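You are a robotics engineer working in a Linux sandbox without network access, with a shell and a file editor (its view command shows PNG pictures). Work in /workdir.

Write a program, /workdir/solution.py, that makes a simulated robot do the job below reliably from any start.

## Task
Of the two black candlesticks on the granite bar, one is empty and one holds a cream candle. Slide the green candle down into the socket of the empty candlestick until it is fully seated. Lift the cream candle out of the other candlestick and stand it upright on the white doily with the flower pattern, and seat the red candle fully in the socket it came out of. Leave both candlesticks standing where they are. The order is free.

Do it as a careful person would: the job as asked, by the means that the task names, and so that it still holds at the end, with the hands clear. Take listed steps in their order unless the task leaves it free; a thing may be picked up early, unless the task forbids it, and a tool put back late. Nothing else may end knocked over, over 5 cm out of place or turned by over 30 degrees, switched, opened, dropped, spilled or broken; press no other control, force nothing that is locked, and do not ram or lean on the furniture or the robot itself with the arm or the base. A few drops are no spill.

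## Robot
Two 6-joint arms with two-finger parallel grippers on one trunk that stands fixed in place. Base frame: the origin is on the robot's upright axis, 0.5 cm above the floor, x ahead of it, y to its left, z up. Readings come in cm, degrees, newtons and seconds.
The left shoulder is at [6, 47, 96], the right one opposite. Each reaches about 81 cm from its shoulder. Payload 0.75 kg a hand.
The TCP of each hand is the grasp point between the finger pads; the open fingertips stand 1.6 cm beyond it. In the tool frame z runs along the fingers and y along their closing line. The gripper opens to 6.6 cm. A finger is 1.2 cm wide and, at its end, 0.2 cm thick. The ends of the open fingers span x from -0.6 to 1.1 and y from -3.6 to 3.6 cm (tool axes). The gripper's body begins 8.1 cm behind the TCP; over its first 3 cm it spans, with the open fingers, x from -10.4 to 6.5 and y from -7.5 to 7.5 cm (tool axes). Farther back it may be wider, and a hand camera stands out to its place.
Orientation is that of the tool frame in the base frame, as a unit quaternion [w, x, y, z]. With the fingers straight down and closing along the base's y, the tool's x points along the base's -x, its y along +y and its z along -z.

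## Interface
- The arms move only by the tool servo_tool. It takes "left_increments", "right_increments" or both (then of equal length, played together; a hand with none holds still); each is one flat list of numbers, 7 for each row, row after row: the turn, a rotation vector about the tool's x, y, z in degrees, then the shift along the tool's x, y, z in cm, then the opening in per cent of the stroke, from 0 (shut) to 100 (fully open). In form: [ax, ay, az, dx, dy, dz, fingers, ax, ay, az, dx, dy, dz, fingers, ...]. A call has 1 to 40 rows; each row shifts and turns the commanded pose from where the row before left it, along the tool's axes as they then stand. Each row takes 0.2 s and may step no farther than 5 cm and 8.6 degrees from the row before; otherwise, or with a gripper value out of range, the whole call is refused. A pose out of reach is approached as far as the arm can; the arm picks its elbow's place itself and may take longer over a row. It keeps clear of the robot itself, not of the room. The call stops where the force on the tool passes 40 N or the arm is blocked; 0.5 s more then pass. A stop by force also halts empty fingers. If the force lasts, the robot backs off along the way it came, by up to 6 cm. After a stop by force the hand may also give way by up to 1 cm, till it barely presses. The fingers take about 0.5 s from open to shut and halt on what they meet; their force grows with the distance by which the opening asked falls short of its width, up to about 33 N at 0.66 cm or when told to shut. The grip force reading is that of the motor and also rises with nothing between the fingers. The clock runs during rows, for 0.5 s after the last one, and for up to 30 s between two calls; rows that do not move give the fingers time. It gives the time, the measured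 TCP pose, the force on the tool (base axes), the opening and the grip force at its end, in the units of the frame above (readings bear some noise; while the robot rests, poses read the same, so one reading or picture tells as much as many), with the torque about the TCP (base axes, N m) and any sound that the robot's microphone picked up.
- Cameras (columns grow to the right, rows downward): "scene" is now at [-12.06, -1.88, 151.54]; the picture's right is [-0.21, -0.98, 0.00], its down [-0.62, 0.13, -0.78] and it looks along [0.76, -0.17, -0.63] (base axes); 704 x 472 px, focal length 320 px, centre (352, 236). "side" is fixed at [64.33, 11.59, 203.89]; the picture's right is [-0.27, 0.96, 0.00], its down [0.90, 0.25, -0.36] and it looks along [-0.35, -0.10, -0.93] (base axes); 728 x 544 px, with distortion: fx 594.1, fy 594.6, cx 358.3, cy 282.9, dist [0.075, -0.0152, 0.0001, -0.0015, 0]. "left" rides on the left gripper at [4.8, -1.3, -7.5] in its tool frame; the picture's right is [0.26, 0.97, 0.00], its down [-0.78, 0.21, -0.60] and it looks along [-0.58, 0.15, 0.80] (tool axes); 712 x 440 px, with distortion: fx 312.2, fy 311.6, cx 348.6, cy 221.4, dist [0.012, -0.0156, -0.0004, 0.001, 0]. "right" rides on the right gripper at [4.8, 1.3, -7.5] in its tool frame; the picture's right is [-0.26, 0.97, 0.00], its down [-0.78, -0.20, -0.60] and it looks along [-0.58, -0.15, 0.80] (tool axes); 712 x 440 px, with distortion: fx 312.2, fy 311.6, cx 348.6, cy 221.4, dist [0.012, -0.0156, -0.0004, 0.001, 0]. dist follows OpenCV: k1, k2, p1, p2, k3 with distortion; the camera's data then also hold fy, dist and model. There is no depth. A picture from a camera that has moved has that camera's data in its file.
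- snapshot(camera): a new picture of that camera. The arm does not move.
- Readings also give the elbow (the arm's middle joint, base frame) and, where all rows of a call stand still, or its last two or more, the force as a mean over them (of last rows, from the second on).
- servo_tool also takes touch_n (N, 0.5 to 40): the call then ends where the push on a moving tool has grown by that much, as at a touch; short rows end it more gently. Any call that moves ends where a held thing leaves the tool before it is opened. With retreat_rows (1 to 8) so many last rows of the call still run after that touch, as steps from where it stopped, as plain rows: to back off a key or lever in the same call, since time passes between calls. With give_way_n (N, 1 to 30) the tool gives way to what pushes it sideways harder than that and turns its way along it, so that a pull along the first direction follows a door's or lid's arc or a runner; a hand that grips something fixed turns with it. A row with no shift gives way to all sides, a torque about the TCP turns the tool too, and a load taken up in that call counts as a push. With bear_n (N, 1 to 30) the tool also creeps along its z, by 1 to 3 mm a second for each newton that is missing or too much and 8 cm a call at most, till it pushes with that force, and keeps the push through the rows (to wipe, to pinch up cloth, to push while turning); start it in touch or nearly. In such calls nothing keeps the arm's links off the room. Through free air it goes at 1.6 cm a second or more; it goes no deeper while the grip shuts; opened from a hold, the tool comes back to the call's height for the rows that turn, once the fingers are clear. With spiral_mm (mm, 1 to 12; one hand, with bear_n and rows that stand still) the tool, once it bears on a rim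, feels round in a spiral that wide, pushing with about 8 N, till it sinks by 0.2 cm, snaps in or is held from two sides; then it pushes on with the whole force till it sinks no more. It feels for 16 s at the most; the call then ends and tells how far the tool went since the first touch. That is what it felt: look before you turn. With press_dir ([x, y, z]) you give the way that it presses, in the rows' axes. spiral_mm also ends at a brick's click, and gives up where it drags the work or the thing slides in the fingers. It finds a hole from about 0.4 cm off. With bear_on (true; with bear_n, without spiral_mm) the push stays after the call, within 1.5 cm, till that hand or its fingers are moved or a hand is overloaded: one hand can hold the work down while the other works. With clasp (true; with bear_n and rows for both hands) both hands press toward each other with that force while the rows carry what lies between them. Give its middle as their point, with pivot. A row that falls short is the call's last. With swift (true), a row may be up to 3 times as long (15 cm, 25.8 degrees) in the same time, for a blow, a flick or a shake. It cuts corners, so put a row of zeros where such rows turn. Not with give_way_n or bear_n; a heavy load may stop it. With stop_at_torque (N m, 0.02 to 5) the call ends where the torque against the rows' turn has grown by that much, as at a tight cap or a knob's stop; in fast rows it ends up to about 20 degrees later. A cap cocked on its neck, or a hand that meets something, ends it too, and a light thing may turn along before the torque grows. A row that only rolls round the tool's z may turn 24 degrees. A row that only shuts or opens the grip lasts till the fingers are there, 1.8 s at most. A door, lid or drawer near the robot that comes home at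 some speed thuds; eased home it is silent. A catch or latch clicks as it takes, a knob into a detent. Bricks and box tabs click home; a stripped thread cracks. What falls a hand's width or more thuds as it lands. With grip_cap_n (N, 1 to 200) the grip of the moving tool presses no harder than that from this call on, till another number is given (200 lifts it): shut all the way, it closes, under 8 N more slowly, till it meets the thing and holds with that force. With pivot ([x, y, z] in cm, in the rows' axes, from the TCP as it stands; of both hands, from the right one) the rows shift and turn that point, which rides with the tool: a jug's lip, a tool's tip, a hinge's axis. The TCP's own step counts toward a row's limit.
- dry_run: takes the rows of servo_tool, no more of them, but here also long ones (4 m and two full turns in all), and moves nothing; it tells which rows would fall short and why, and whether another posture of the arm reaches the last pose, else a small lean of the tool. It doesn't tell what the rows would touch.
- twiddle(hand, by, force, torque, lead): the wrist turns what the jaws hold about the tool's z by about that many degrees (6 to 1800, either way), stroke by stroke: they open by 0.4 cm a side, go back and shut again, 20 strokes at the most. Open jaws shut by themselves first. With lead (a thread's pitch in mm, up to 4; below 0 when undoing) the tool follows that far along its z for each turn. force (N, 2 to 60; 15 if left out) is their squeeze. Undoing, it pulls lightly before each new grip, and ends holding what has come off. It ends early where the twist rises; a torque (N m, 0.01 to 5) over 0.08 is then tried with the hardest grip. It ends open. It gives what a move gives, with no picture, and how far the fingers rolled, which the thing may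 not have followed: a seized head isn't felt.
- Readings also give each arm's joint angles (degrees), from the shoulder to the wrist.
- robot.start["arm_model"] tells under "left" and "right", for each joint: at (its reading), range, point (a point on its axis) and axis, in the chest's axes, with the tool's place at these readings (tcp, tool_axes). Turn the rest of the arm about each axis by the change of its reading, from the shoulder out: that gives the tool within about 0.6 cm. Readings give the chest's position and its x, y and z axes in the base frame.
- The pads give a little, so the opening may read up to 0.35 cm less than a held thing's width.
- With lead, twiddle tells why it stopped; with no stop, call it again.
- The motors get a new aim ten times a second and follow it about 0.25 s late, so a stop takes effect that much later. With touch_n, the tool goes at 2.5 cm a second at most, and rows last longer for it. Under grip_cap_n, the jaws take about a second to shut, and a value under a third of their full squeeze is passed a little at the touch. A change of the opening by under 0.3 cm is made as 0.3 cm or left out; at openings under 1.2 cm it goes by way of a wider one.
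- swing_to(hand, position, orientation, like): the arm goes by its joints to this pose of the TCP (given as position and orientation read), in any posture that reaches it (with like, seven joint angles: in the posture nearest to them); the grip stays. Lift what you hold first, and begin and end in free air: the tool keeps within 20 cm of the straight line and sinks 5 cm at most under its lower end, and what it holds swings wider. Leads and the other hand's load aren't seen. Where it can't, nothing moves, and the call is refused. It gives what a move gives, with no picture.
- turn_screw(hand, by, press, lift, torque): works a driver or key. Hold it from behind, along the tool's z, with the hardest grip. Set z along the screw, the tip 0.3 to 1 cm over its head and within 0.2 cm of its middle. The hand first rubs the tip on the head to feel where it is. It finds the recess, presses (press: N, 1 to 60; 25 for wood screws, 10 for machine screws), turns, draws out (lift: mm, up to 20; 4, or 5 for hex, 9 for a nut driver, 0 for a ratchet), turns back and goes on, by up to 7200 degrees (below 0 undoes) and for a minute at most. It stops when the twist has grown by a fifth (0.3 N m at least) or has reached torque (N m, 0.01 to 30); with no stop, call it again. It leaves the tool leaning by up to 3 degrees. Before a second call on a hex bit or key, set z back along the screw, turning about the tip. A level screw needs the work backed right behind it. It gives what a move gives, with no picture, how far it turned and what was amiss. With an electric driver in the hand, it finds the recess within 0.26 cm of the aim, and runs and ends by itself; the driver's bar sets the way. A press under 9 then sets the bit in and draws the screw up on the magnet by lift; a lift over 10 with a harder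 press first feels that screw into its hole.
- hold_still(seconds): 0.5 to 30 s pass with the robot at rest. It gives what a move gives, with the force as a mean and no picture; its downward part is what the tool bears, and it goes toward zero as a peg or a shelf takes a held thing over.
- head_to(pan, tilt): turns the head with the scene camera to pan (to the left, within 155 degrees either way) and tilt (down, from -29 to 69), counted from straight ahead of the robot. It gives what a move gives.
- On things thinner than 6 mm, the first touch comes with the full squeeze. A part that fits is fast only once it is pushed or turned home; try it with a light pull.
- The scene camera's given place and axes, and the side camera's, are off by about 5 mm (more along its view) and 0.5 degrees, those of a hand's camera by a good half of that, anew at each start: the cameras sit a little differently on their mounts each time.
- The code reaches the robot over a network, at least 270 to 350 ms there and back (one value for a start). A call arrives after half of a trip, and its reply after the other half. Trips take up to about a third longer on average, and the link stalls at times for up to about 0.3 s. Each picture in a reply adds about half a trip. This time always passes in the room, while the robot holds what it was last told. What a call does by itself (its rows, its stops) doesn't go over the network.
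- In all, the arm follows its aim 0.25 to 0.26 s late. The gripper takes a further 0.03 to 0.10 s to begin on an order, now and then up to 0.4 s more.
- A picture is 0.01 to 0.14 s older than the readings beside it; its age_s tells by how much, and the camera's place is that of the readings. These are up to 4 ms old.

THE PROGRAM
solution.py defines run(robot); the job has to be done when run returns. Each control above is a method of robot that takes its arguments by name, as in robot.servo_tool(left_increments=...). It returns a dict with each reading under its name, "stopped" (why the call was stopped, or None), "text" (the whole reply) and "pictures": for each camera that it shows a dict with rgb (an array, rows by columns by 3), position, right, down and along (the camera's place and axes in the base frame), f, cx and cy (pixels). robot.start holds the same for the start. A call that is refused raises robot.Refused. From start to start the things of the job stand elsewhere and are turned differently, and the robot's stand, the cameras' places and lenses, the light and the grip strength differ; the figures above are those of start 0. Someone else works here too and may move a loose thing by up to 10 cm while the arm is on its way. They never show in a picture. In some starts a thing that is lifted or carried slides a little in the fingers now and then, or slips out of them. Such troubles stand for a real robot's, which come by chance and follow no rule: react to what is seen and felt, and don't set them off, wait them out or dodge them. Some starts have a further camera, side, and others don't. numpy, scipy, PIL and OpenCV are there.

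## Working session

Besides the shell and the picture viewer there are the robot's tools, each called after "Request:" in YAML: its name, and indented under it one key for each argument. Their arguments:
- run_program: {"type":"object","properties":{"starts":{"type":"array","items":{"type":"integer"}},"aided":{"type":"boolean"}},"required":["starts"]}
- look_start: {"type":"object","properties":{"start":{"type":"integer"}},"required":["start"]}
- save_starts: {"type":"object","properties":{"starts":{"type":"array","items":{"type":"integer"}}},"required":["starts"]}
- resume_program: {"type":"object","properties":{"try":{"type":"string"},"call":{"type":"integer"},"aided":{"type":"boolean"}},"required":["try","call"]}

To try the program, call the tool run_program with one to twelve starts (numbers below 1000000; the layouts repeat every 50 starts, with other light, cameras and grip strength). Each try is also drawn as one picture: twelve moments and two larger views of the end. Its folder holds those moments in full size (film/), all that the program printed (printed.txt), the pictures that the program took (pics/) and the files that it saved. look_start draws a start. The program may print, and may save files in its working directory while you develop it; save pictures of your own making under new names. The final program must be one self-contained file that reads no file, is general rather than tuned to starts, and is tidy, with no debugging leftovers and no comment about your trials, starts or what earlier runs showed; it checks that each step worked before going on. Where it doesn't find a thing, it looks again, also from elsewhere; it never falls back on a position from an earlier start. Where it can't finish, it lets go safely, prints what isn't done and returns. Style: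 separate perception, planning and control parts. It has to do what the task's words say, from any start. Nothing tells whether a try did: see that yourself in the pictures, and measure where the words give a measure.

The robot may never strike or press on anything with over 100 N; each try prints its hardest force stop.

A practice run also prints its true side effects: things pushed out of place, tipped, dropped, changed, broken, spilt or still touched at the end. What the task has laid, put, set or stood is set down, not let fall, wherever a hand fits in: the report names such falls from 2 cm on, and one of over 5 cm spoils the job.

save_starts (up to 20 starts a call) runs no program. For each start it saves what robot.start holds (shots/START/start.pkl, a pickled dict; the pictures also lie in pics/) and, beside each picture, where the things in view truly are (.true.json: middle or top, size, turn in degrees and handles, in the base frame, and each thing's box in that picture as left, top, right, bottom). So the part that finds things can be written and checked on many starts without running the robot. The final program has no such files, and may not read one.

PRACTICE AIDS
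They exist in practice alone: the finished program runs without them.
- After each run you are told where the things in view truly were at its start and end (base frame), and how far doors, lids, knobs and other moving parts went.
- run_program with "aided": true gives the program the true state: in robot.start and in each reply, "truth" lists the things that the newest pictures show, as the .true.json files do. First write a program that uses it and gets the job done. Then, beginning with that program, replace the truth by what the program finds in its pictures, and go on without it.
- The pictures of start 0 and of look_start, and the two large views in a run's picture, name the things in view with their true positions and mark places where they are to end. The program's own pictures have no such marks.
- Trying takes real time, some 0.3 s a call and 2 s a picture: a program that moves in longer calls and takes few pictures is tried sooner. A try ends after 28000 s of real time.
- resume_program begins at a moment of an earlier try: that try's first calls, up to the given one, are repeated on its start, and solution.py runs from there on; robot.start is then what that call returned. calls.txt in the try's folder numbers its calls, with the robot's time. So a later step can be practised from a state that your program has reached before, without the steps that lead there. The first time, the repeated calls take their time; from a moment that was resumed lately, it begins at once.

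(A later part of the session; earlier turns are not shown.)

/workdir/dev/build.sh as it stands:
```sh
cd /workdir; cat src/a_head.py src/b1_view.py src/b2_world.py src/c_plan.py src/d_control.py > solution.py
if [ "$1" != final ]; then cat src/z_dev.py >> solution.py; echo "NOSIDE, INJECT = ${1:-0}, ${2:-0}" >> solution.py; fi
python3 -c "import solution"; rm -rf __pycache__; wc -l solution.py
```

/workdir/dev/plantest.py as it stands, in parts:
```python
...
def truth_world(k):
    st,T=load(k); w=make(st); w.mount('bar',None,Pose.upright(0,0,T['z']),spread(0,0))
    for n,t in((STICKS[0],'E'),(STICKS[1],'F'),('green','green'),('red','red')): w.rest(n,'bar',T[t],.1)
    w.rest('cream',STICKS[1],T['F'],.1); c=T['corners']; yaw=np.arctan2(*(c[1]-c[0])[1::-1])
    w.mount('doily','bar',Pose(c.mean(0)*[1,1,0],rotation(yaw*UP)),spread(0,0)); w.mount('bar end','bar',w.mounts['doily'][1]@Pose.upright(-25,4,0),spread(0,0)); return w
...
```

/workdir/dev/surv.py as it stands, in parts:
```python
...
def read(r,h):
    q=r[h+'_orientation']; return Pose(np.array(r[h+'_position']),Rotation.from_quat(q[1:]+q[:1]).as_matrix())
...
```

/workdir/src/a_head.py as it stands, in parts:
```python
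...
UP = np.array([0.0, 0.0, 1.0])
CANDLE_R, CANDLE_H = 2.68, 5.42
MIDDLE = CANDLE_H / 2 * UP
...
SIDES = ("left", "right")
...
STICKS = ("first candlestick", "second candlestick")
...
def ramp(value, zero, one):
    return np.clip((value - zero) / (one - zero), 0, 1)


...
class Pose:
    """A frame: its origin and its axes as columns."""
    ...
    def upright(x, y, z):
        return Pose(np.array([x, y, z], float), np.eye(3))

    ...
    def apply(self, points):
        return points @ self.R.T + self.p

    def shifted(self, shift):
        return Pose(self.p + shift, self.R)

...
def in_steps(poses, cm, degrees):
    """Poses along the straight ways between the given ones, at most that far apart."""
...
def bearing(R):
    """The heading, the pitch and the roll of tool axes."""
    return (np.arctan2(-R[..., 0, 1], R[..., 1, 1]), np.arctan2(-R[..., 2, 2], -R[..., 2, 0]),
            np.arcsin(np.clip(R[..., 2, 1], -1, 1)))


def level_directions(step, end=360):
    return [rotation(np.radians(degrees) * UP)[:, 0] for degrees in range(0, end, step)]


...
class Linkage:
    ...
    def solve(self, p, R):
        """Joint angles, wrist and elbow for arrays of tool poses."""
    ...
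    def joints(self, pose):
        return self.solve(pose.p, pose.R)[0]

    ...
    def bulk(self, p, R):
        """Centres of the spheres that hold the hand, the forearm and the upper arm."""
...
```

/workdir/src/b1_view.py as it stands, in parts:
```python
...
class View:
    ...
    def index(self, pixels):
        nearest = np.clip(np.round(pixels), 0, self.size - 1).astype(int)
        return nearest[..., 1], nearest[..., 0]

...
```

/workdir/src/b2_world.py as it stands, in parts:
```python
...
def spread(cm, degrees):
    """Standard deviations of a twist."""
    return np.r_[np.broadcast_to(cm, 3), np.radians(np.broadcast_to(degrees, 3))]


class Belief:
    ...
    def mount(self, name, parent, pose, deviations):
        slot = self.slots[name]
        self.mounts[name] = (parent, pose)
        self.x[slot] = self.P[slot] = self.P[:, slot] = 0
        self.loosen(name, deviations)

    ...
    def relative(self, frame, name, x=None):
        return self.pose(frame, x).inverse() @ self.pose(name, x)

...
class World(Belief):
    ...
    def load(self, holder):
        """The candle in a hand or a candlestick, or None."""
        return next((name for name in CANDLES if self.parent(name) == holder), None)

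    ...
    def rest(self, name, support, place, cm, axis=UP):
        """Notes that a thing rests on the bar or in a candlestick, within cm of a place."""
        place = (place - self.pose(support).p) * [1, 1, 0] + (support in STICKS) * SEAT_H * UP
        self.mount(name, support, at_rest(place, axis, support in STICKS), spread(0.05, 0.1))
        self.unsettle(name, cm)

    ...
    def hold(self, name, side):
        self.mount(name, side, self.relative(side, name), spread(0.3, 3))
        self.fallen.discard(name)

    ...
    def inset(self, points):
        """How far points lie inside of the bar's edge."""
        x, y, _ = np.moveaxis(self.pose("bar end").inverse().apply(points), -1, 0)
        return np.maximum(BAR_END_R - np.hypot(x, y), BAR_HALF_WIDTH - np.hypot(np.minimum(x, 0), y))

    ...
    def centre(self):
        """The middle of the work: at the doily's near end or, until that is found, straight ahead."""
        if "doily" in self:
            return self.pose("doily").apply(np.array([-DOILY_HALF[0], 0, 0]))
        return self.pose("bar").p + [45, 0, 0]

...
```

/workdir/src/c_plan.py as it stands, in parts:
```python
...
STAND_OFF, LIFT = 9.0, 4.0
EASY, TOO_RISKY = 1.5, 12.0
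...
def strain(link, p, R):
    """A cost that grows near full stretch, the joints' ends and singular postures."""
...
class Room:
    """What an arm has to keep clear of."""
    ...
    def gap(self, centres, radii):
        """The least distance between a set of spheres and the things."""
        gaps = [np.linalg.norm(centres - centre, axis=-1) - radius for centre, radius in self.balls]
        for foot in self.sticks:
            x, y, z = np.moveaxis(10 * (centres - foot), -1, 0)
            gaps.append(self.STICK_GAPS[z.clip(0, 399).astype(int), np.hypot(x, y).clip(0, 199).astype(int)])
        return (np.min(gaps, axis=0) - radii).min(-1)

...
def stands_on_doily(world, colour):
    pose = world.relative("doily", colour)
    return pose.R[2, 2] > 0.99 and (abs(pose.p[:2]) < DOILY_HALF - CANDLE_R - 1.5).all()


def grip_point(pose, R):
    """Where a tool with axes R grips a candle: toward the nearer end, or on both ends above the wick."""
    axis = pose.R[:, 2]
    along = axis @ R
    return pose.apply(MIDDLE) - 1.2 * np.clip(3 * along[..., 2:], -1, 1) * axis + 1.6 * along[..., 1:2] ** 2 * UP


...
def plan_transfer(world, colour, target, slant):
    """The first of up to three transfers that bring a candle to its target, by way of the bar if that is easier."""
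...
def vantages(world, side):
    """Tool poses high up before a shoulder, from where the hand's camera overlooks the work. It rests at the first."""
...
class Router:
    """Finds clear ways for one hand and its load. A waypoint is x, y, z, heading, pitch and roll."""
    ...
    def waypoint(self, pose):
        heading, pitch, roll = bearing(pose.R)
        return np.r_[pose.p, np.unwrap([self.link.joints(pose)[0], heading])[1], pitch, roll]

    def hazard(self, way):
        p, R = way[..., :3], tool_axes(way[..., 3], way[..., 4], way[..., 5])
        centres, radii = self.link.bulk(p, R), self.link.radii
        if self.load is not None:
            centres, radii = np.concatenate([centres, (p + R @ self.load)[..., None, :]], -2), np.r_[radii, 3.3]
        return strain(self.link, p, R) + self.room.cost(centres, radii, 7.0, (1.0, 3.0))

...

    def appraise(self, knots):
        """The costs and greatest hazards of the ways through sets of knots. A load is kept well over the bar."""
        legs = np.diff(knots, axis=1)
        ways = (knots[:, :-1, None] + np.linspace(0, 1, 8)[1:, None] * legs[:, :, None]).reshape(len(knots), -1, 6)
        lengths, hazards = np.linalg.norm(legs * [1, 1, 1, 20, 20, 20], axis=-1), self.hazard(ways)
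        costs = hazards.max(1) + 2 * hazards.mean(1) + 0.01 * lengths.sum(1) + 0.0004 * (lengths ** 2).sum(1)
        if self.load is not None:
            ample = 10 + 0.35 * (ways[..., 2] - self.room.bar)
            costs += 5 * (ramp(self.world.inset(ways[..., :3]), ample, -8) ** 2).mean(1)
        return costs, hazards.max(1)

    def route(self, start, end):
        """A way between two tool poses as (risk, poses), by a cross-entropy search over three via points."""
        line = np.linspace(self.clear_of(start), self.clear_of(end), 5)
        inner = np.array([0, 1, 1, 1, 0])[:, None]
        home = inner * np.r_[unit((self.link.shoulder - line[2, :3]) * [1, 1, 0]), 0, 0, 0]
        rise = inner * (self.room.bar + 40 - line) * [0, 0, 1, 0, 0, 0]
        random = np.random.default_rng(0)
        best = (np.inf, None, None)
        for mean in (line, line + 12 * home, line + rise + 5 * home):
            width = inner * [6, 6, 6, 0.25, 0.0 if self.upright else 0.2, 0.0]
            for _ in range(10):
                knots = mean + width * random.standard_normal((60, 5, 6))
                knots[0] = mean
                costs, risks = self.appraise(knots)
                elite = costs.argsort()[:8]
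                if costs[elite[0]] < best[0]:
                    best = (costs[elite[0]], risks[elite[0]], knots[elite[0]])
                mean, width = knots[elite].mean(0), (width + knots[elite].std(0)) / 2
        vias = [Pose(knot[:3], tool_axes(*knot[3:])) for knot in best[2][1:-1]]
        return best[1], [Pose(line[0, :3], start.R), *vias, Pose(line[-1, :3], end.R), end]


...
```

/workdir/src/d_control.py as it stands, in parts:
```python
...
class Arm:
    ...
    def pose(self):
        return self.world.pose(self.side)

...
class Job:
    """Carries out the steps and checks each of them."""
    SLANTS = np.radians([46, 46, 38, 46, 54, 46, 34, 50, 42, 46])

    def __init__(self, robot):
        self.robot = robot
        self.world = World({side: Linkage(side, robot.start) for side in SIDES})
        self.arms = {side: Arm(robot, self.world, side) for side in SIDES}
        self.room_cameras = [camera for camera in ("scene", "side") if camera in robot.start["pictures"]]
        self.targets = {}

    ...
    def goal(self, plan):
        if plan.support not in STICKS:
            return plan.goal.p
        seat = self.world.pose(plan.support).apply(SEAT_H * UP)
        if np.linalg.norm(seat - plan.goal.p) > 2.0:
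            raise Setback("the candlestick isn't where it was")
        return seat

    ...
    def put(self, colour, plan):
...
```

View /workdir/dev/m.png

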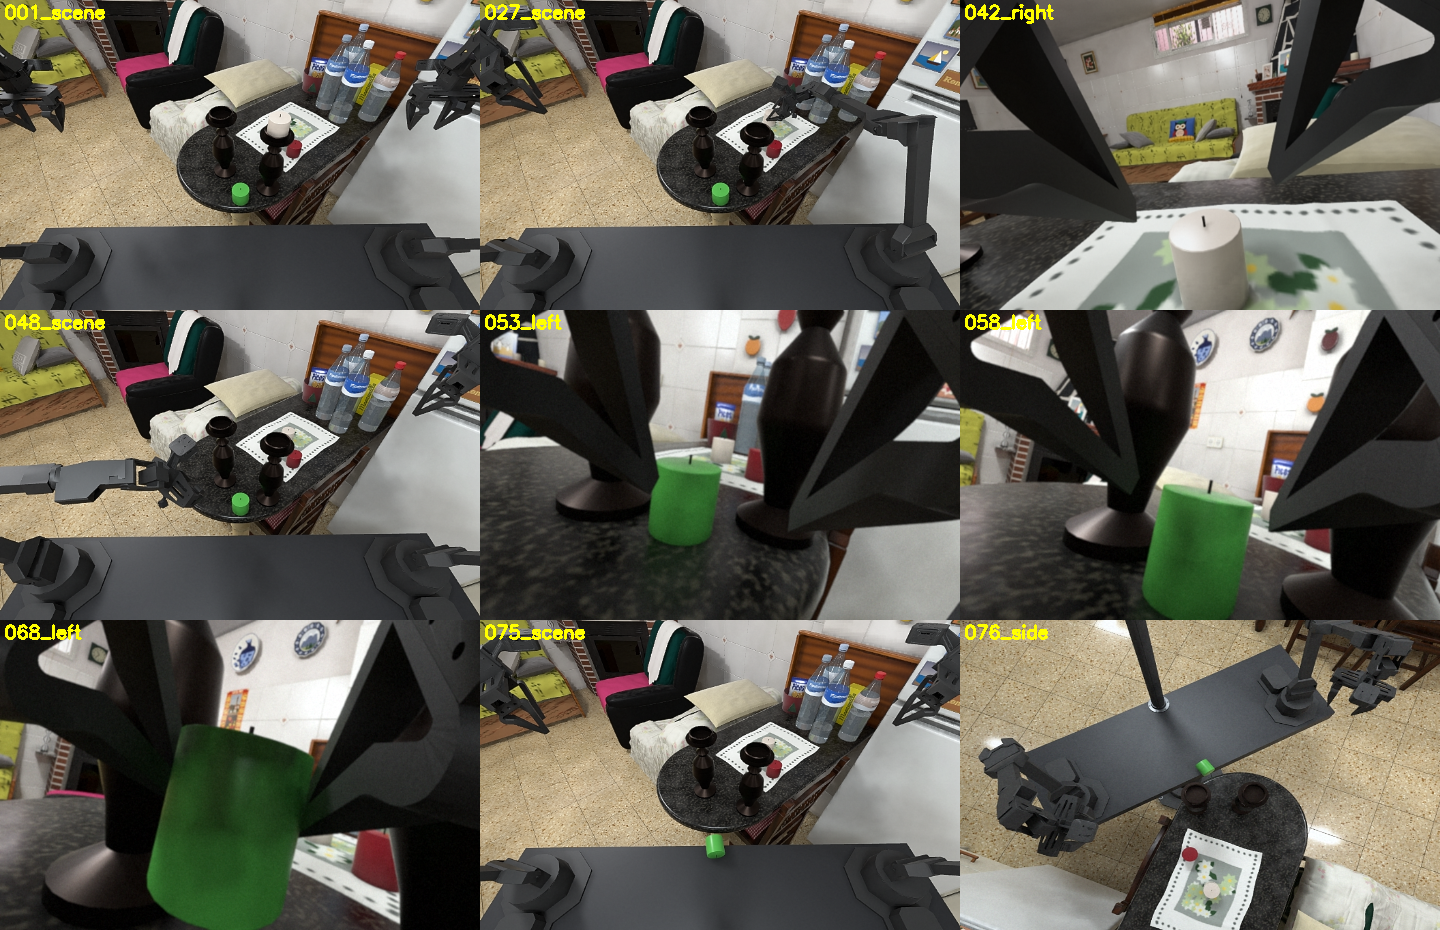

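```bash
cd /workdir && cat dev/plantest.py; ls dev; grep -h "route inset" runs/0[12]*/dev.txt runs/03*/dev.txt | awk '{print $3}' | sort -n | uniq -c | awk '{printf "%s:%s ",$2,$1}'
```

```text
import sys,time; sys.path.insert(0,'/workdir/dev')
from surv import *
exec(open('/workdir/src/c_plan.py').read())
def truth_world(k):
    st,T=load(k); w=make(st); w.mount('bar',None,Pose.upright(0,0,T['z']),spread(0,0))
    for n,t in((STICKS[0],'E'),(STICKS[1],'F'),('green','green'),('red','red')): w.rest(n,'bar',T[t],.1)
    w.rest('cream',STICKS[1],T['F'],.1); c=T['corners']; yaw=np.arctan2(*(c[1]-c[0])[1::-1])
    w.mount('doily','bar',Pose(c.mean(0)*[1,1,0],rotation(yaw*UP)),spread(0,0)); w.mount('bar end','bar',w.mounts['doily'][1]@Pose.upright(-25,4,0),spread(0,0)); return w
def go(w,side,end):
    ro=Router(w,side); r,poses=ro.route(w.pose(side),end); link=w.links[side]
    q=np.array([link.joints(p) for p in in_steps([w.pose(side)]+poses,2,5)]); jump=np.degrees(abs(np.diff(q,axis=0)).max())
    w.joints[side]=link.joints(end)
    return '%.1f'%r+('/i%.0f'%min(w.inset(p.p) for p in poses) if ro.load is not None else '')+(' JUMP%d'%jump if jump>25 else '')
def simulate(w,c,t):
    out=[]
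    for _ in range(4):
        p=plan_transfer(w,c,t,np.radians(46)); hp=lambda R:'%d,%d'%tuple(np.degrees(bearing(R)[:2]).round())
        out.append('%s %s %.1f (%s>%s)'%(c[0],p.side[0],p.cost,hp(p.take),hp(p.put)))
        if p.cost>TOO_RISKY: out.append('FAIL'); break
        o=SIDES[1-SIDES.index(p.side)]; v=vantages(w,o)[0]
        if np.linalg.norm(w.pose(o).p-v.p)>6 and np.linalg.norm((w.pose(o).p-w.centre())[:2])<66: out.append(go(w,o,v))
        g=Pose(grip_point(w.pose(c),p.take),p.take); out.append(go(w,p.side,g.shifted(-STAND_OFF*g.R[:,2])))
        link=w.links[p.side]; w.joints[p.side]=link.joints(g); w.hold(c,p.side); w.joints[p.side]=link.joints(g.shifted(LIFT*UP))
        e=Pose(p.goal.p-p.put@w.relative(p.side,c).p,p.put); out.append(go(w,p.side,e.shifted(LIFT*UP)))
        w.joints[p.side]=link.joints(e); assert w.pose(c).R[:,2]@p.goal.R[:,2]>.99
        w.rest(c,p.support,w.pose(c).apply(MIDDLE),.1,p.goal.R[:,2]); w.joints[p.side]=link.joints(e.shifted(-STAND_OFF*e.R[:,2]))
        if p.support==t or t=='doily' and stands_on_doily(w,c): break
        out.append('RELAY')
    return ' '.join(out)
if __name__=='__main__':
  for k in eval('np.r_[%s]'%sys.argv[1]):
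    w=truth_world(k); t=time.time(); jobs=[('cream','doily'),('green',STICKS[0]),('red',STICKS[1])]
    if sys.argv[2]=='plain': print(k,' | '.join(simulate(w,*j) for j in jobs),'%.0fs'%(time.time()-t),flush=True)
    elif sys.argv[2]=='tipped':
        rnd=np.random.default_rng(k); i=[0,0,1,2][k%4]
        for c,tt in jobs[:i]: w.rest(c,tt if tt in STICKS else 'bar',w.pose(tt).p,.1)
        c=jobs[i][0]; s=STICKS[c!='green']; tilt=np.radians(rnd.choice([20,71,71,90,109])); hd=rnd.integers(360)
        w.rest(c,s,w.pose(s).p,.1,level_directions(1)[hd]*np.sin(tilt)+np.cos(tilt)*UP)
        print(k,'tilt %d to %d'%(np.degrees(tilt),hd),simulate(w,*jobs[i]),'%.0fs'%(time.time()-t),flush=True)
    else:
        rnd=np.random.default_rng(k); i=k%3
        for c,tt in jobs[:i]: w.rest(c,tt if tt in STICKS else 'bar',w.pose(tt).p,.1)
        c=jobs[i][0]; a,b=w.pose(c).p,w.pose(jobs[i][1]).p
        while True:
            p=a+rnd.random()*(b-a)+5*rnd.standard_normal(3); p[2]=w.pose('bar').p[2]; d=w.pose('doily').inverse().apply(p)
            if Room(w,'left',(c,)).gap((p+MIDDLE)[None],CANDLE_R)>0.3 and np.hypot(min(d[0]+25,0),d[1]-4)<22: break
        w.rest(c,'bar',p,.1,level_directions(1)[rnd.integers(360)] if k%10 else -UP)
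        print(k,'gap %.1f'%Room(w,'left',(c,)).gap((p+MIDDLE)[None],CANDLE_R),simulate(w,*jobs[i]),'%.0fs'%(time.time()-t),flush=True)
barend.py
basin.py
bcmp.py
brief.py
bringstat.py
build.sh
cam.py
col.py
cream.py
cream2.py
cream3.py
cream4.py
desc.py
doily2.py
doily3.py
doilyfirst.py
dsum.py
ed.py
end_a.png
end_b.png
endcrops.py
grain.py
idp.py
innov.py
inset.py
jo.py
jumps.py
kin.py
lag.py
m.png
mont.py
moved.py
off.pkl
off.py
ov.py
plantest.py
prof.py
prof0.py
replay.py
runs.py
seg.py
slips.py
stands.py
stat.py
summ.py
surv.py
survsum.py
tint.py
tip.py
top.py
truth.py
two.sh
vant.py
wick.py
wick2.py
wick3.py
wick4.py
zoom.py
-41:1 -30:2 -29:3 -28:1 -23:1 -21:1 -20:1 -17:2 -14:3 -12:4 -7:1 -6:1 -4:4 -3:1 -2:1 -1:4 0:2 1:2 2:10 3:4 4:10 5:8 6:12 7:26 8:21 9:27 10:22 11:24 12:14 13:9 14:2 15:3 17:9 18:2 
```

```bash
cd /workdir && cat dev/surv.py | head -40; cat dev/slips.py; cat > dev/routecase.py <<'E'
import sys; sys.path.insert(0,'/workdir/dev')
from plantest import *
np.set_printoptions(precision=1,suppress=True,linewidth=200)
w=truth_world(45); w.rest('cream','bar',w.pose('doily').p,.1); w.rest('green','bar',np.array([30.,-0.5,0]),.1)
c='green'; p=plan_transfer(w,c,STICKS[0],np.radians(46)); print(p.side,p.cost,np.degrees(bearing(p.take)),np.degrees(bearing(p.put)))
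g=Pose(grip_point(w.pose(c),p.take),p.take); link=w.links[p.side]; w.joints[p.side]=link.joints(g); w.hold(c,p.side); w.joints[p.side]=link.joints(g.shifted(LIFT*UP))
e=Pose(p.goal.p-p.put@w.relative(p.side,c).p,p.put).shifted(LIFT*UP)
ro=Router(w,p.side); r,poses=ro.route(w.pose(p.side),e); print('risk',r)
for s in in_steps([w.pose(p.side)]+poses,2,5):
    m=s.apply(ro.load); print(m, 'inset %.0f'%w.inset(m),'gap %.1f'%ro.room.gap(np.r_[link.bulk(s.p,s.R),m[None]],np.r_[link.radii,3.3]), 'haz %.2f'%ro.hazard(ro.waypoint(s)), np.degrees(bearing(s.R)))
E
python3 dev/routecase.py
```

```text
import sys,time; sys.path.insert(0,'/workdir/dev')
from truth import load; from mont import mont
exec(''.join(open('/workdir/src/'+f).read() for f in['a_head.py','b1_view.py','b2_world.py']))
np.set_printoptions(precision=2,suppress=True,linewidth=200)
def read(r,h):
    q=r[h+'_orientation']; return Pose(np.array(r[h+'_position']),Rotation.from_quat(q[1:]+q[:1]).as_matrix())
def make(st):
    w=World({h:Linkage(h,st) for h in SIDES})
    for h in SIDES: w.note_arm(h,w.links[h].joints(read(st,h)),6.6)
    return w
if __name__=='__main__':
  cv2.setNumThreads(1)
  cams=sys.argv[2].split(',')
  om=World.match; LOG=[]
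  def m(self,shot,name):
    q=om(self,shot,name); LOG.append((name,q,self.pose(name).p)); return q
  World.match=m
  for k in eval('np.r_[%s]'%sys.argv[1]):
    st,T=load(k); t=time.time(); w=make(st); shots=[w.shot(c,st['pictures'][c]) for c in cams]; LOG.clear(); w.survey(shots); out=[]
    def err(n,p): return min(np.linalg.norm((T[a]-p)[:2]) for a in (['E','F'] if n in STICKS else [n]))
    for n in(*STICKS,*CANDLES,'doily'):
        good=[q for a,q,p in LOG if a==n and q is not None and err(n,p)<2.5]; bad=[q for a,q,p in LOG if a==n and q is not None and err(n,p)>=2.5]
        out.append('%s %s q%.2f/%.2f'%(n[:2],'%.1f'%err(n,w.pose(n).p) if n in w else 'XXX',max(good+[0]),max(bad+[0])))
    if all(s in w for s in STICKS) and 'cream' in w: assert np.linalg.norm(w.pose(STICKS[0]).p-w.pose(STICKS[1]).p)>10
    c=T['corners']; ye=np.degrees(np.arccos(unit(c[1]-c[0])@w.pose('doily').R[:,0])) if 'doily' in w else -1
    print('%2d'%k,' '.join(o[:6] for o in out),w.relative('doily','bar end').p[:2].round(),'yaw %.0f'%ye,'z %.2f'%(w.pose('bar').p[2]-T['z']),'%.0fs'%(time.time()-t),flush=True)
import pickle,glob,numpy as np,sys
np.set_printoptions(precision=1,suppress=True)
for d in sorted(glob.glob('runs/01[0-9]*')+glob.glob('runs/02*')):
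    try: log=[l for l in pickle.load(open(d+'/log.pkl','rb')) if l[0]=='servo_tool']
    except Exception: continue
    grip={}; prev=None
    for i,(n,k,r) in enumerate(log):
        s=list(k)[0].split('_')[0]; f=k[s+'_increments'][-1]; w=r[s+'_grip_width']
        if f==0 and w>4 and s not in grip: grip[s]=r
        elif s in grip and f==0 and (w<4 or r['stopped']):
            g=grip.pop(s); print(d[5:],s[0],'from',np.array(g[s+'_position']),'moved',np.array(r[s+'_position'])-g[s+'_position'],'after %.1fs'%(r['clock']-g['clock']),'w %.2f %.2f'%(g[s+'_grip_width'],prev[s+'_grip_width']),'N %.0f'%g[s+'_finger_force'],(r['stopped'] or '')[11:18])
        elif f>0: grip.pop(s,None)
        prev=rTraceback (most recent call last):
  File "/workdir/dev/routecase.py", line 4, in <module>
    w=truth_world(45); w.rest('cream','bar',w.pose('doily').p,.1); w.rest('green','bar',np.array([30.,-0.5,0]),.1)
  File "/workdir/dev/plantest.py", line 5, in truth_world
    st,T=load(k); w=make(st); w.mount('bar',None,Pose.upright(0,0,T['z']),spread(0,0))
         ~~~~^^^
  File "/workdir/dev/truth.py", line 3, in load
    st=pickle.load(open(f'/workdir/shots/{s}/start.pkl','rb'))
                   ~~~~^^^^^^^^^^^^^^^^^^^^^^^^^^^^^^^^^^^^^^
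FileNotFoundError: [Errno 2] No such file or directory: '/workdir/shots/45/start.pkl'
```

```bash
cd /workdir && sed -i 's/truth_world(45)/truth_world(145)/' dev/routecase.py && python3 dev/routecase.py; python3 dev/surv.py 145,195 scene
```

```text
left 1.1005424933095729 [-24.  42.   0.] [-54.  42.   0.]
risk 0.8333985851572402
[30.  -0.5 93.2] inset 9 gap 2.3 haz 1.33 [-24.  42.   0.]
[30.  -0.5 93.2] inset 9 gap 2.3 haz 1.33 [-24.  42.   0.]
[28.3  0.4 93.8] inset 7 gap 3.6 haz 0.70 [-25.9  42.    0. ]
[26.7  1.2 94.5] inset 5 gap 4.8 haz 0.29 [-27.8  42.    0. ]
[25.   2.1 95.1] inset 3 gap 6.1 haz 0.05 [-29.7  42.    0. ]
[23.3  2.9 95.7] inset 1 gap 7.5 haz 0.00 [-31.6  42.    0. ]
[21.7  3.8 96.3] inset -0 gap 8.9 haz 0.00 [-33.5  42.    0. ]
[22.1  3.6 98.1] inset 0 gap 8.6 haz 0.00 [-34.2  42.    0. ]
[22.6  3.4 99.9] inset 1 gap 8.3 haz 0.00 [-34.8  42.    0. ]
[ 23.1   3.2 101.7] inset 1 gap 8.1 haz 0.00 [-35.5  42.    0. ]
[ 23.5   3.  103.5] inset 2 gap 8.0 haz 0.00 [-36.2  42.    0. ]
[ 24.    2.8 105.3] inset 2 gap 7.5 haz 0.00 [-36.8  42.    0. ]
[ 24.5   2.6 107.1] inset 3 gap 6.3 haz 0.03 [-37.5  42.    0. ]
[ 24.9   2.4 108.9] inset 3 gap 5.4 haz 0.16 [-38.2  42.    0. ]
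[ 25.4   2.2 110.7] inset 4 gap 4.6 haz 0.36 [-38.8  42.    0. ]
[ 25.9   2.  112.4] inset 4 gap 4.3 haz 0.43 [-39.5  42.    0. ]
[ 26.3   1.8 114.2] inset 5 gap 4.5 haz 0.39 [-40.2  42.    0. ]
[ 26.8   1.6 116. ] inset 5 gap 4.9 haz 0.26 [-40.8  42.    0. ]
[ 27.3   1.4 117.8] inset 6 gap 5.6 haz 0.12 [-41.5  42.    0. ]
[ 27.7   1.2 119.6] inset 6 gap 6.3 haz 0.03 [-42.2  42.    0. ]
[ 28.2   1.  121.4] inset 7 gap 7.4 haz 0.00 [-42.8  42.    0. ]
[ 29.5  -0.1 122.1] inset 8 gap 7.5 haz 0.00 [-46.4  42.    0. ]
[ 30.8  -1.1 122.7] inset 9 gap 7.7 haz 0.06 [-49.9  42.    0. ]
[ 32.2   0.  122.7] inset 11 gap 7.0 haz 0.01 [-50.7  42.    0. ]
[ 33.5   1.2 122.6] inset 12 gap 6.6 haz 0.01 [-51.5  42.    0. ]
[ 34.9   2.3 122.5] inset 13 gap 6.2 haz 0.04 [-52.4  42.    0. ]
[ 36.3   3.5 122.4] inset 14 gap 6.1 haz 0.05 [-53.2  42.    0. ]
[ 37.7   4.6 122.3] inset 14 gap 6.0 haz 0.06 [-54.  42.   0.]
[ 37.7   4.6 121. ] inset 14 gap 4.7 haz 0.31 [-54.  42.   0.]
[ 37.7   4.6 119.7] inset 14 gap 3.3 haz 0.81 [-54.  42.   0.]
[ 37.7   4.6 118.3] inset 14 gap 2.0 haz 1.49 [-54.  42.   0.]
145 fi 0.3 se 0.4 cr 0.3 gr 0.4 re 0.5 do 0.5 [-26.   1.] yaw 3 z -0.28 2s
195 fi 0.8 se 0.9 cr 0.8 gr 0.8 re 1.0 do 1.9 [-26.   2.] yaw 1 z 0.80 2s
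```

```bash
cd /workdir && cat > dev/routecmp.py <<'E'
import sys; sys.path.insert(0,'/workdir/dev')
from plantest import *
import pickle,copy,os
np.set_printoptions(precision=2,suppress=True,linewidth=200)
cv2.setNumThreads(1)
def cases():
    out=[]
    for k in range(100,150):
      for moved in (0,1):
        w=truth_world(k); rnd=np.random.default_rng(k)
        w.mount('bar end','bar',w.mounts['doily'][1]@Pose.upright(-26,2,0),spread(0,0))
        for c,t in [('cream','doily'),('green',STICKS[0]),('red',STICKS[1])]:
            if moved and c=='cream': w.rest(c,'bar',w.pose(t).p,.1); continue
            if moved:
                while True:
                    p=w.pose(c).p+rnd.uniform(3,8)*level_directions(1)[rnd.integers(360)]
                    if Room(w,'left',(c,)).gap((p+MIDDLE)[None],CANDLE_R)>3 and w.inset(p)>4: break
                w.rest(c,'bar',p,.1)
            for _ in range(3):
                p=plan_transfer(w,c,t,np.radians(46))
                if p.cost>TOO_RISKY: break
                o=SIDES[1-SIDES.index(p.side)]
                if np.linalg.norm((w.pose(o).p-w.centre())[:2])<66:
                    if np.linalg.norm(w.pose(o).p-vantages(w,o)[0].p)>6: out.append((k,moved,c,'park',copy.deepcopy(w),o,vantages(w,o)[0]))
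                    w.joints[o]=w.links[o].joints(vantages(w,o)[0])
                g=Pose(grip_point(w.pose(c),p.take),p.take); out.append((k,moved,c,'free',copy.deepcopy(w),p.side,g.shifted(-STAND_OFF*g.R[:,2])))
                link=w.links[p.side]; w.joints[p.side]=link.joints(g); w.hold(c,p.side); w.joints[p.side]=link.joints(g.shifted(LIFT*UP))
                e=Pose(p.goal.p-p.put@w.relative(p.side,c).p,p.put); out.append((k,moved,c,'load',copy.deepcopy(w),p.side,e.shifted(LIFT*UP)))
                w.joints[p.side]=link.joints(e); w.rest(c,p.support,w.pose(c).apply(MIDDLE),.1,p.goal.R[:,2]); w.joints[p.side]=link.joints(e.shifted(-STAND_OFF*e.R[:,2]))
                if p.support==t or t=='doily' and stands_on_doily(w,c): break
    return out
def measure(case):
    k,moved,c,kind,w,side,end=case
    ro=Router(w,side); link=w.links[side]; t=time.time(); r,poses=ro.route(w.pose(side),end); t=time.time()-t
    S=in_steps([w.pose(side)]+poses,1,2.5); P=np.array([s.p for s in S]); R=np.array([s.R for s in S])
    cen,rad=link.bulk(P,R),link.radii
    if ro.load is not None: cen,rad=np.concatenate([cen,(P+R@ro.load)[:,None]],1),np.r_[rad,3.3]
    gap=ro.room.gap(cen,rad); mid=(np.linalg.norm(P-P[0],axis=1)>4)&(np.linalg.norm(P-P[-1],axis=1)>4)
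    ins=w.inset(P); h=P[:,2]-w.pose('bar').p[2]-3.8
    off=ramp(ins,5+0.35*h,0)**2
    q=link.solve(P,R)[0]
    return r,gap[mid].min() if mid.any() else 9,ins.min(),off.mean(),off.sum(),len(S),strain(link,P,R).max(),np.degrees(abs(np.diff(q,axis=0)).max()),h.max(),t
def report(name,C):
    M=np.array([measure(c) for c in C]); print('==',name)
    for kind in ('load','free','park'):
        m=M[[c[3]==kind for c in C]]
        if len(m): print(' %s n%d risk p90/max %.1f/%.1f | gap min/p5/p50 %.1f/%.1f/%.1f | inset min/p10/p50 %.0f/%.0f/%.0f | off mean %.3f sum %.2f | len %.0f strain max %.1f jump %.0f h %.1f t %.2f'%(kind,len(m),*np.percentile(m[:,0],[90,100]),*np.percentile(m[:,1],[0,5,50]),*np.percentile(m[:,2],[0,10,50]),m[:,3].mean(),m[:,4].mean(),m[:,5].mean(),m[:,6].max(),m[:,7].max(),m[:,8].mean(),m[:,9].mean()),flush=True)
    return M
def variant(wh,we,wl=0.0004,lo=-8):
    def appraise(self,knots):
        legs=np.diff(knots,axis=1)
        ways=knots[:,:-1,None]+np.linspace(0,1,8)[:,None]*legs[:,:,None]
        lengths,hazards=np.linalg.norm(legs*[1,1,1,20,20,20],axis=-1),self.hazard(ways)
        tolls=0.01+wh*hazards
        if self.load is not None:
            tolls=tolls+we*ramp(self.world.inset(ways[...,:3]),10+0.35*(ways[...,2]-self.room.bar),lo)**2
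        costs=hazards.max((1,2))+((tolls.mean(2)+wl*lengths)*lengths).sum(1)
        return costs,(hazards*(hazards>hazards[0,0,0])).max((1,2))
    return appraise
if __name__=='__main__':
    if not os.path.exists('/workdir/dev/cases.pkl'):
        import plantest,surv
        pickle.dump(cases(),open('/workdir/dev/cases.pkl','wb'))
    C=pickle.load(open('/workdir/dev/cases.pkl','rb'))
    if sys.argv[1]!='all': C=[c for c in C if c[3] in sys.argv[1]]
    for v in sys.argv[2:]:
        if v!='old': Router.appraise=variant(*eval(v))
        np.save('/tmp/M_%s_%s.npy'%(sys.argv[1],v),report(v,C))
E
export OMP_NUM_THREADS=1 OPENBLAS_NUM_THREADS=1; time python3 dev/routecmp.py load
```

```text
Traceback (most recent call last):
  File "/workdir/dev/routecmp.py", line 63, in <module>
    pickle.dump(cases(),open('/workdir/dev/cases.pkl','wb'))
                ~~~~~^^
  File "/workdir/dev/routecmp.py", line 10, in cases
    w=truth_world(k); rnd=np.random.default_rng(k)
  File "/workdir/dev/plantest.py", line 5, in truth_world
    st,T=load(k); w=make(st); w.mount('bar',None,Pose.upright(0,0,T['z']),spread(0,0))
         ~~~~^^^
  File "/workdir/dev/truth.py", line 3, in load
    st=pickle.load(open(f'/workdir/shots/{s}/start.pkl','rb'))
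                   ~~~~^^^^^^^^^^^^^^^^^^^^^^^^^^^^^^^^^^^^^^
FileNotFoundError: [Errno 2] No such file or directory: '/workdir/shots/127/start.pkl'

real	0m16.225s
user	0m15.447s
sys	0m0.647s
```

```bash
cd /workdir && sed -i 's/for k in range(100,150):/for k in range(153,203):/' dev/routecmp.py && ls shots | tr '\n' ' ' | cut -c1-900; export OMP_NUM_THREADS=1 OPENBLAS_NUM_THREADS=1; time python3 dev/routecmp.py load && (python3 dev/routecmp.py load old 0.06,0.15 > /tmp/a.txt & python3 dev/routecmp.py load 0.06,0.3 0.06,0.6 > /tmp/b.txt; wait; cat /tmp/a.txt /tmp/b.txt)
```

```text
0 1 10 100 1001 101 102 103 104 105 106 107 108 109 11 110 111 112 113 114 115 116 117 118 119 12 120 121 122 123 124 125 126 128 129 13 130 131 132 133 134 135 136 137 138 139 14 140 141 142 143 144 145 146 147 148 149 15 150 151 152 153 154 155 156 157 158 159 16 160 161 162 163 164 165 166 167 168 169 17 170 171 172 173 174 175 176 177 178 179 18 180 181 182 183 184 185 186 187 188 189 19 190 191 192 193 194 195 196 197 198 199 2 20 200 2001 201 202 203 21 22 23 24 25 251 26 27 28 29 3 30 3001 301 31 32 33 34 35 351 36 37 38 39 4 4001 401 451 5 5001 51 6 6001 7 7001 7251 7301 7351 8 9 900001 
== old
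 load n254 risk p90/max 0.9/2.2 | gap min/p5/p50 2.2/3.7/5.1 | inset min/p10/p50 -1/5/8 | off mean 0.042 sum 2.28 | len 53 strain max 1.0 jump 9 h 32.6 t 0.35
== 0.06,0.15
 load n254 risk p90/max 0.8/2.2 | gap min/p5/p50 2.4/3.8/4.9 | inset min/p10/p50 -1/6/9 | off mean 0.036 sum 1.90 | len 51 strain max 1.0 jump 11 h 32.3 t 0.39
== 0.06,0.3
 load n254 risk p90/max 0.8/2.2 | gap min/p5/p50 1.3/3.6/4.7 | inset min/p10/p50 1/6/9 | off mean 0.027 sum 1.42 | len 52 strain max 1.0 jump 11 h 32.2 t 0.38
== 0.06,0.6
 load n254 risk p90/max 0.9/2.2 | gap min/p5/p50 1.1/3.2/4.3 | inset min/p10/p50 2/6/9 | off mean 0.021 sum 1.09 | len 52 strain max 1.0 jump 9 h 32.1 t 0.39
real	0m31.884s
user	0m30.427s
sys	0m1.320s
```

```bash
cd /workdir && python3 - <<'E'
p='dev/routecmp.py'; s=open(p).read()
s=s.replace('def variant(wh,we,wl=0.0004,lo=-8):','def variant(wh,we,w2=0,wm=1,lo=-8,wl=0.0004):').replace('tolls=0.01+wh*hazards','tolls=0.01+wh*hazards+w2*hazards**2').replace('costs=hazards.max((1,2))+','costs=wm*hazards.max((1,2))+')
open(p,'w').write(s)
E
export OMP_NUM_THREADS=1 OPENBLAS_NUM_THREADS=1; (python3 dev/routecmp.py load 0.03,0.3,0.1,1 0.03,0.5,0.2,1 0.05,0.3,0.2,0 > /tmp/a.txt & python3 dev/routecmp.py load 0.03,0.6,0.3,0 0.0,0.4,0.2,1,-4 0.06,0.6,0.3,1 > /tmp/b.txt; wait; cat /tmp/a.txt /tmp/b.txt)
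```

```text
== 0.03,0.3,0.1,1
 load n254 risk p90/max 0.8/2.5 | gap min/p5/p50 3.0/3.9/4.8 | inset min/p10/p50 -1/6/9 | off mean 0.030 sum 1.62 | len 52 strain max 1.0 jump 10 h 32.3 t 0.41
== 0.03,0.5,0.2,1
 load n254 risk p90/max 0.8/2.2 | gap min/p5/p50 2.6/3.9/4.8 | inset min/p10/p50 -1/6/9 | off mean 0.029 sum 1.58 | len 52 strain max 1.0 jump 9 h 32.4 t 0.39
== 0.05,0.3,0.2,0
 load n254 risk p90/max 0.8/2.2 | gap min/p5/p50 2.6/4.2/5.0 | inset min/p10/p50 -2/6/9 | off mean 0.035 sum 1.90 | len 52 strain max 1.0 jump 11 h 32.6 t 0.39
== 0.03,0.6,0.3,0
 load n254 risk p90/max 0.8/2.2 | gap min/p5/p50 2.5/3.9/4.8 | inset min/p10/p50 -1/6/9 | off mean 0.029 sum 1.59 | len 53 strain max 1.0 jump 10 h 32.4 t 0.41
== 0.0,0.4,0.2,1,-4
 load n254 risk p90/max 0.8/2.2 | gap min/p5/p50 2.7/3.9/4.7 | inset min/p10/p50 0/6/9 | off mean 0.026 sum 1.43 | len 52 strain max 1.0 jump 10 h 32.4 t 0.39
== 0.06,0.6,0.3,1
 load n254 risk p90/max 0.8/2.2 | gap min/p5/p50 2.6/4.1/4.9 | inset min/p10/p50 -1/6/9 | off mean 0.031 sum 1.70 | len 53 strain max 1.0 jump 10 h 32.5 t 0.39
```

```bash
cd /workdir && export OMP_NUM_THREADS=1 OPENBLAS_NUM_THREADS=1; (python3 dev/routecmp.py load 0,0.4,0.2,0,-4 0,0.8,0.2,0,-4 0,1.2,0.2,0,-4 > /tmp/a.txt & python3 dev/routecmp.py free,park old 0,0.8,0.2,0,-4 > /tmp/b.txt; wait; cat /tmp/a.txt /tmp/b.txt)
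```

```text
== 0,0.4,0.2,0,-4
 load n254 risk p90/max 0.8/2.2 | gap min/p5/p50 2.7/3.8/4.5 | inset min/p10/p50 -1/6/9 | off mean 0.025 sum 1.35 | len 52 strain max 1.0 jump 9 h 32.4 t 0.42
== 0,0.8,0.2,0,-4
 load n254 risk p90/max 0.9/2.2 | gap min/p5/p50 2.1/3.4/4.3 | inset min/p10/p50 1/6/9 | off mean 0.020 sum 1.09 | len 52 strain max 1.0 jump 8 h 32.2 t 0.41
== 0,1.2,0.2,0,-4
 load n254 risk p90/max 1.0/2.2 | gap min/p5/p50 1.7/2.9/4.0 | inset min/p10/p50 1/6/9 | off mean 0.018 sum 0.97 | len 52 strain max 1.0 jump 9 h 32.1 t 0.39
== old
 free n254 risk p90/max 0.2/1.3 | gap min/p5/p50 3.9/6.4/8.5 | inset min/p10/p50 -33/-28/-22 | off mean 0.862 sum 38.84 | len 45 strain max 0.6 jump 12 h 32.1 t 0.37
 park n249 risk p90/max 0.0/0.4 | gap min/p5/p50 6.8/7.7/9.6 | inset min/p10/p50 -33/-28/-21 | off mean 0.866 sum 29.26 | len 35 strain max 0.1 jump 3 h 35.3 t 0.37
== 0,0.8,0.2,0,-4
 free n254 risk p90/max 0.2/1.3 | gap min/p5/p50 4.5/6.2/8.5 | inset min/p10/p50 -33/-28/-22 | off mean 0.861 sum 38.75 | len 45 strain max 0.6 jump 11 h 32.1 t 0.39
 park n249 risk p90/max 0.0/0.0 | gap min/p5/p50 5.7/7.6/9.3 | inset min/p10/p50 -33/-28/-21 | off mean 0.866 sum 29.09 | len 35 strain max 0.1 jump 5 h 35.3 t 0.38
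```

```bash
cd /workdir && export OMP_NUM_THREADS=1 OPENBLAS_NUM_THREADS=1; (python3 dev/plantest.py 153:203 lying > /tmp/old_l.txt & python3 dev/plantest.py 153:203 tipped > /tmp/old_t.txt; wait); python3 - <<'E'
p='src/c_plan.py'; s=open(p).read()
a=s.index('    def appraise(self, knots):'); b=s.index('    def route(self, start, end):')
new='''    def appraise(self, knots):
        """The costs of the ways through sets of knots, and their greatest hazards beyond that of the outset.

        Each cm pays a toll for its hazard and, with a load, for nearness to the bar's edge.
        """
        legs = np.diff(knots, axis=1)
        ways = knots[:, :-1, None] + np.linspace(0, 1, 8)[:, None] * legs[:, :, None]
        lengths, hazards = np.linalg.norm(legs * [1, 1, 1, 20, 20, 20], axis=-1), self.hazard(ways)
        tolls = 0.01 + 0.2 * hazards ** 2
        if self.load is not None:
            ample = 10 + 0.35 * (ways[..., 2] - self.room.bar)
            tolls += 0.5 * ramp(self.world.inset(ways[..., :3]), ample, -4) ** 2
        costs = ((tolls.mean(2) + 0.0004 * lengths) * lengths).sum(1)
        return costs, (hazards * (hazards > hazards[:, :1, :1])).max((1, 2))

'''
open(p,'w').write(s[:a]+new+s[b:])
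p='src/d_control.py'; s=open(p).read()
s=s.replace('[46, 46, 38, 46, 54, 46, 34, 50, 42, 46]','[46, 46, 38, 46, 54, 34]'); open(p,'w').write(s)
E
python3 dev/routecase.py | awk 'NR<3||NR%2'; (python3 dev/plantest.py 153:203 lying > /tmp/new_l.txt & python3 dev/plantest.py 153:203 tipped > /tmp/new_t.txt; wait); python3 - <<'E'
import re,numpy as np
for f in ['old_l','new_l','old_t','new_t']:
    s=open('/tmp/%s.txt'%f).read()
    r=np.array([(float(a),float(b)) for a,b in re.findall(r'([\d.]+)/i(-?\d+)',s)])
    print(f,len(s.split('\n')),'FAIL',s.count('FAIL'),'JUMP',re.findall(r'JUMP(\d+)',s),'risk top',np.sort(r[:,0])[-6:],'inset low',np.sort(r[:,1])[:8])
E
```

```text
left 1.1005424933095729 [-24.  42.   0.] [-54.  42.   0.]
risk 0.0
[30.  -0.5 93.2] inset 9 gap 2.3 haz 1.33 [-24.  42.   0.]
[28.7  0.3 94.1] inset 7 gap 3.1 haz 0.91 [-27.5  42.    0. ]
[26.1  1.8 95.9] inset 4 gap 4.7 haz 0.32 [-34.5  42.    0. ]
[26.2  1.7 99.7] inset 4 gap 4.9 haz 0.27 [-37.4  42.    0. ]
[ 26.2   1.5 103.5] inset 5 gap 5.4 haz 0.15 [-40.3  42.    0. ]
[ 26.2   1.3 107.2] inset 5 gap 4.5 haz 0.39 [-43.2  42.    0. ]
[ 26.2   1.2 111. ] inset 5 gap 3.7 haz 0.67 [-46.1  42.    0. ]
[ 26.2   1.  114.8] inset 5 gap 4.4 haz 0.39 [-49.  42.   0.]
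[ 27.4   1.3 118.5] inset 6 gap 5.9 haz 0.07 [-52.7  42.    0. ]
[ 29.6   2.  120.7] inset 8 gap 5.9 haz 0.07 [-54.4  42.    0. ]
[ 32.8   3.  121.4] inset 11 gap 5.3 haz 0.16 [-54.3  42.    0. ]
[ 36.1   4.1 122. ] inset 13 gap 5.7 haz 0.10 [-54.1  42.    0. ]
[ 37.7   4.6 121. ] inset 14 gap 4.7 haz 0.31 [-54.  42.   0.]
[ 37.7   4.6 118.3] inset 14 gap 2.0 haz 1.49 [-54.  42.   0.]
old_l 51 FAIL 11 JUMP [] risk top [1.1 1.3 1.3 1.3 1.4 1.5] inset low [-15. -12.  -9.  -8.  -7.  -7.  -5.  -3.]
new_l 51 FAIL 11 JUMP ['40'] risk top [1.1 1.1 1.1 1.3 1.3 1.4] inset low [-12.  -9.  -5.  -5.  -2.  -2.  -2.  -1.]
old_t 51 FAIL 5 JUMP [] risk top [0.9 1.  1.  1.  1.1 2.5] inset low [-9. -7. -4. -3. -3. -3. -2. -2.]
new_t 51 FAIL 5 JUMP [] risk top [1.  1.  1.  1.  1.  2.5] inset low [-6. -5. -4. -2. -1.  1.  1.  1.]
```

```bash
cd /workdir && grep JUMP /tmp/new_l.txt; k=$(grep JUMP /tmp/new_l.txt | cut -d' ' -f1); grep "^$k " /tmp/old_l.txt; sed 's/    w.joints\[side\]=link.joints(end)/    if jump>25: print(np.degrees(q).round()); print([ro.waypoint(p).round(1) for p in poses])\n    w.joints[side]=link.joints(end)/' dev/plantest.py > /tmp/pt.py; python3 /tmp/pt.py $k lying | tail -70 | cut -c1-400
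```

```text
199 gap 0.4 g l 6.7 (-62,40>0,40) 0.0 0.4 0.0/i7 JUMP40 RELAY g l 2.9 (-90,48>0,48) 0.0 0.3/i7 RELAY g l 0.9 (90,128>-36,38) 0.2 0.7/i6 5s
199 gap 0.4 g l 6.7 (-62,40>0,40) 0.0 0.4 1.5/i-2 RELAY g l 2.9 (-90,48>0,48) 0.1 0.2/i7 RELAY g l 0.9 (90,128>-36,38) 0.2 0.6/i4 4s
[[ -46.   19.  108.  -72.   12.   82.]
 [ -46.   19.  108.  -72.   12.   82.]
 [ -46.   17.  111.  -77.   12.   86.]
 [ -46.   15.  113.  -81.   12.   91.]
 [ -48.   13.  112.  -43.   12.   50.]
 [ -49.   11.  110.  -17.   16.   20.]
 [ -51.    9.  107.   -3.   23.    4.]
 [ -52.    8.  105.    3.   30.   -5.]
 [ -54.    8.  106.   13.   28.  -18.]
 [ -56.    8.  106.   22.   28.  -31.]
 [ -58.    9.  107.   32.   29.  -45.]
 [ -59.   10.  107.   40.   31.  -57.]
 [ -61.   11.  107.   47.   33.  -67.]
 [ -63.   12.  107.   52.   36.  -76.]
 [ -65.   14.  106.   56.   40.  -84.]
 [ -66.   15.  106.   58.   43.  -91.]
 [ -67.   17.  105.   60.   47.  -97.]
 [ -68.   19.  103.   61.   51. -102.]
 [ -69.   21.  102.   61.   55. -106.]
 [ -67.   21.  103.   63.   52. -106.]
 [ -64.   21.  104.   64.   50. -105.]
 [ -61.   21.  105.   65.   48. -105.]
 [ -59.   21.  105.   66.   46. -105.]
 [ -56.   21.  106.   68.   43. -104.]
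 [ -56.   21.  106.   68.   43. -104.]]
[array([36.6,  8.8, 93.9, -1.1,  0.7, -0. ]), array([35.1, 10.8, 93.9, -1.1,  0.7, -0. ]), array([33.7, 12.6, 99.1, -0.9,  0.9, -0. ]), array([34.1, 13.1, 95.2, -0. ,  0.7, -0. ]), array([40.8, 18. , 93.9,  0. ,  0.7,  0. ]), array([40.8, 18. , 93.9,  0. ,  0.7,  0. ])]
199 gap 0.4 g l 6.7 (-62,40>0,40) 0.0 0.4 0.0/i7 JUMP40 RELAY g l 2.9 (-90,48>0,48) 0.0 0.3/i7 RELAY g l 0.9 (90,128>-36,38) 0.2 0.7/i6 5s
```

```bash
cd /workdir && bash dev/build.sh 1 11
```

```text
1630 solution.py
```

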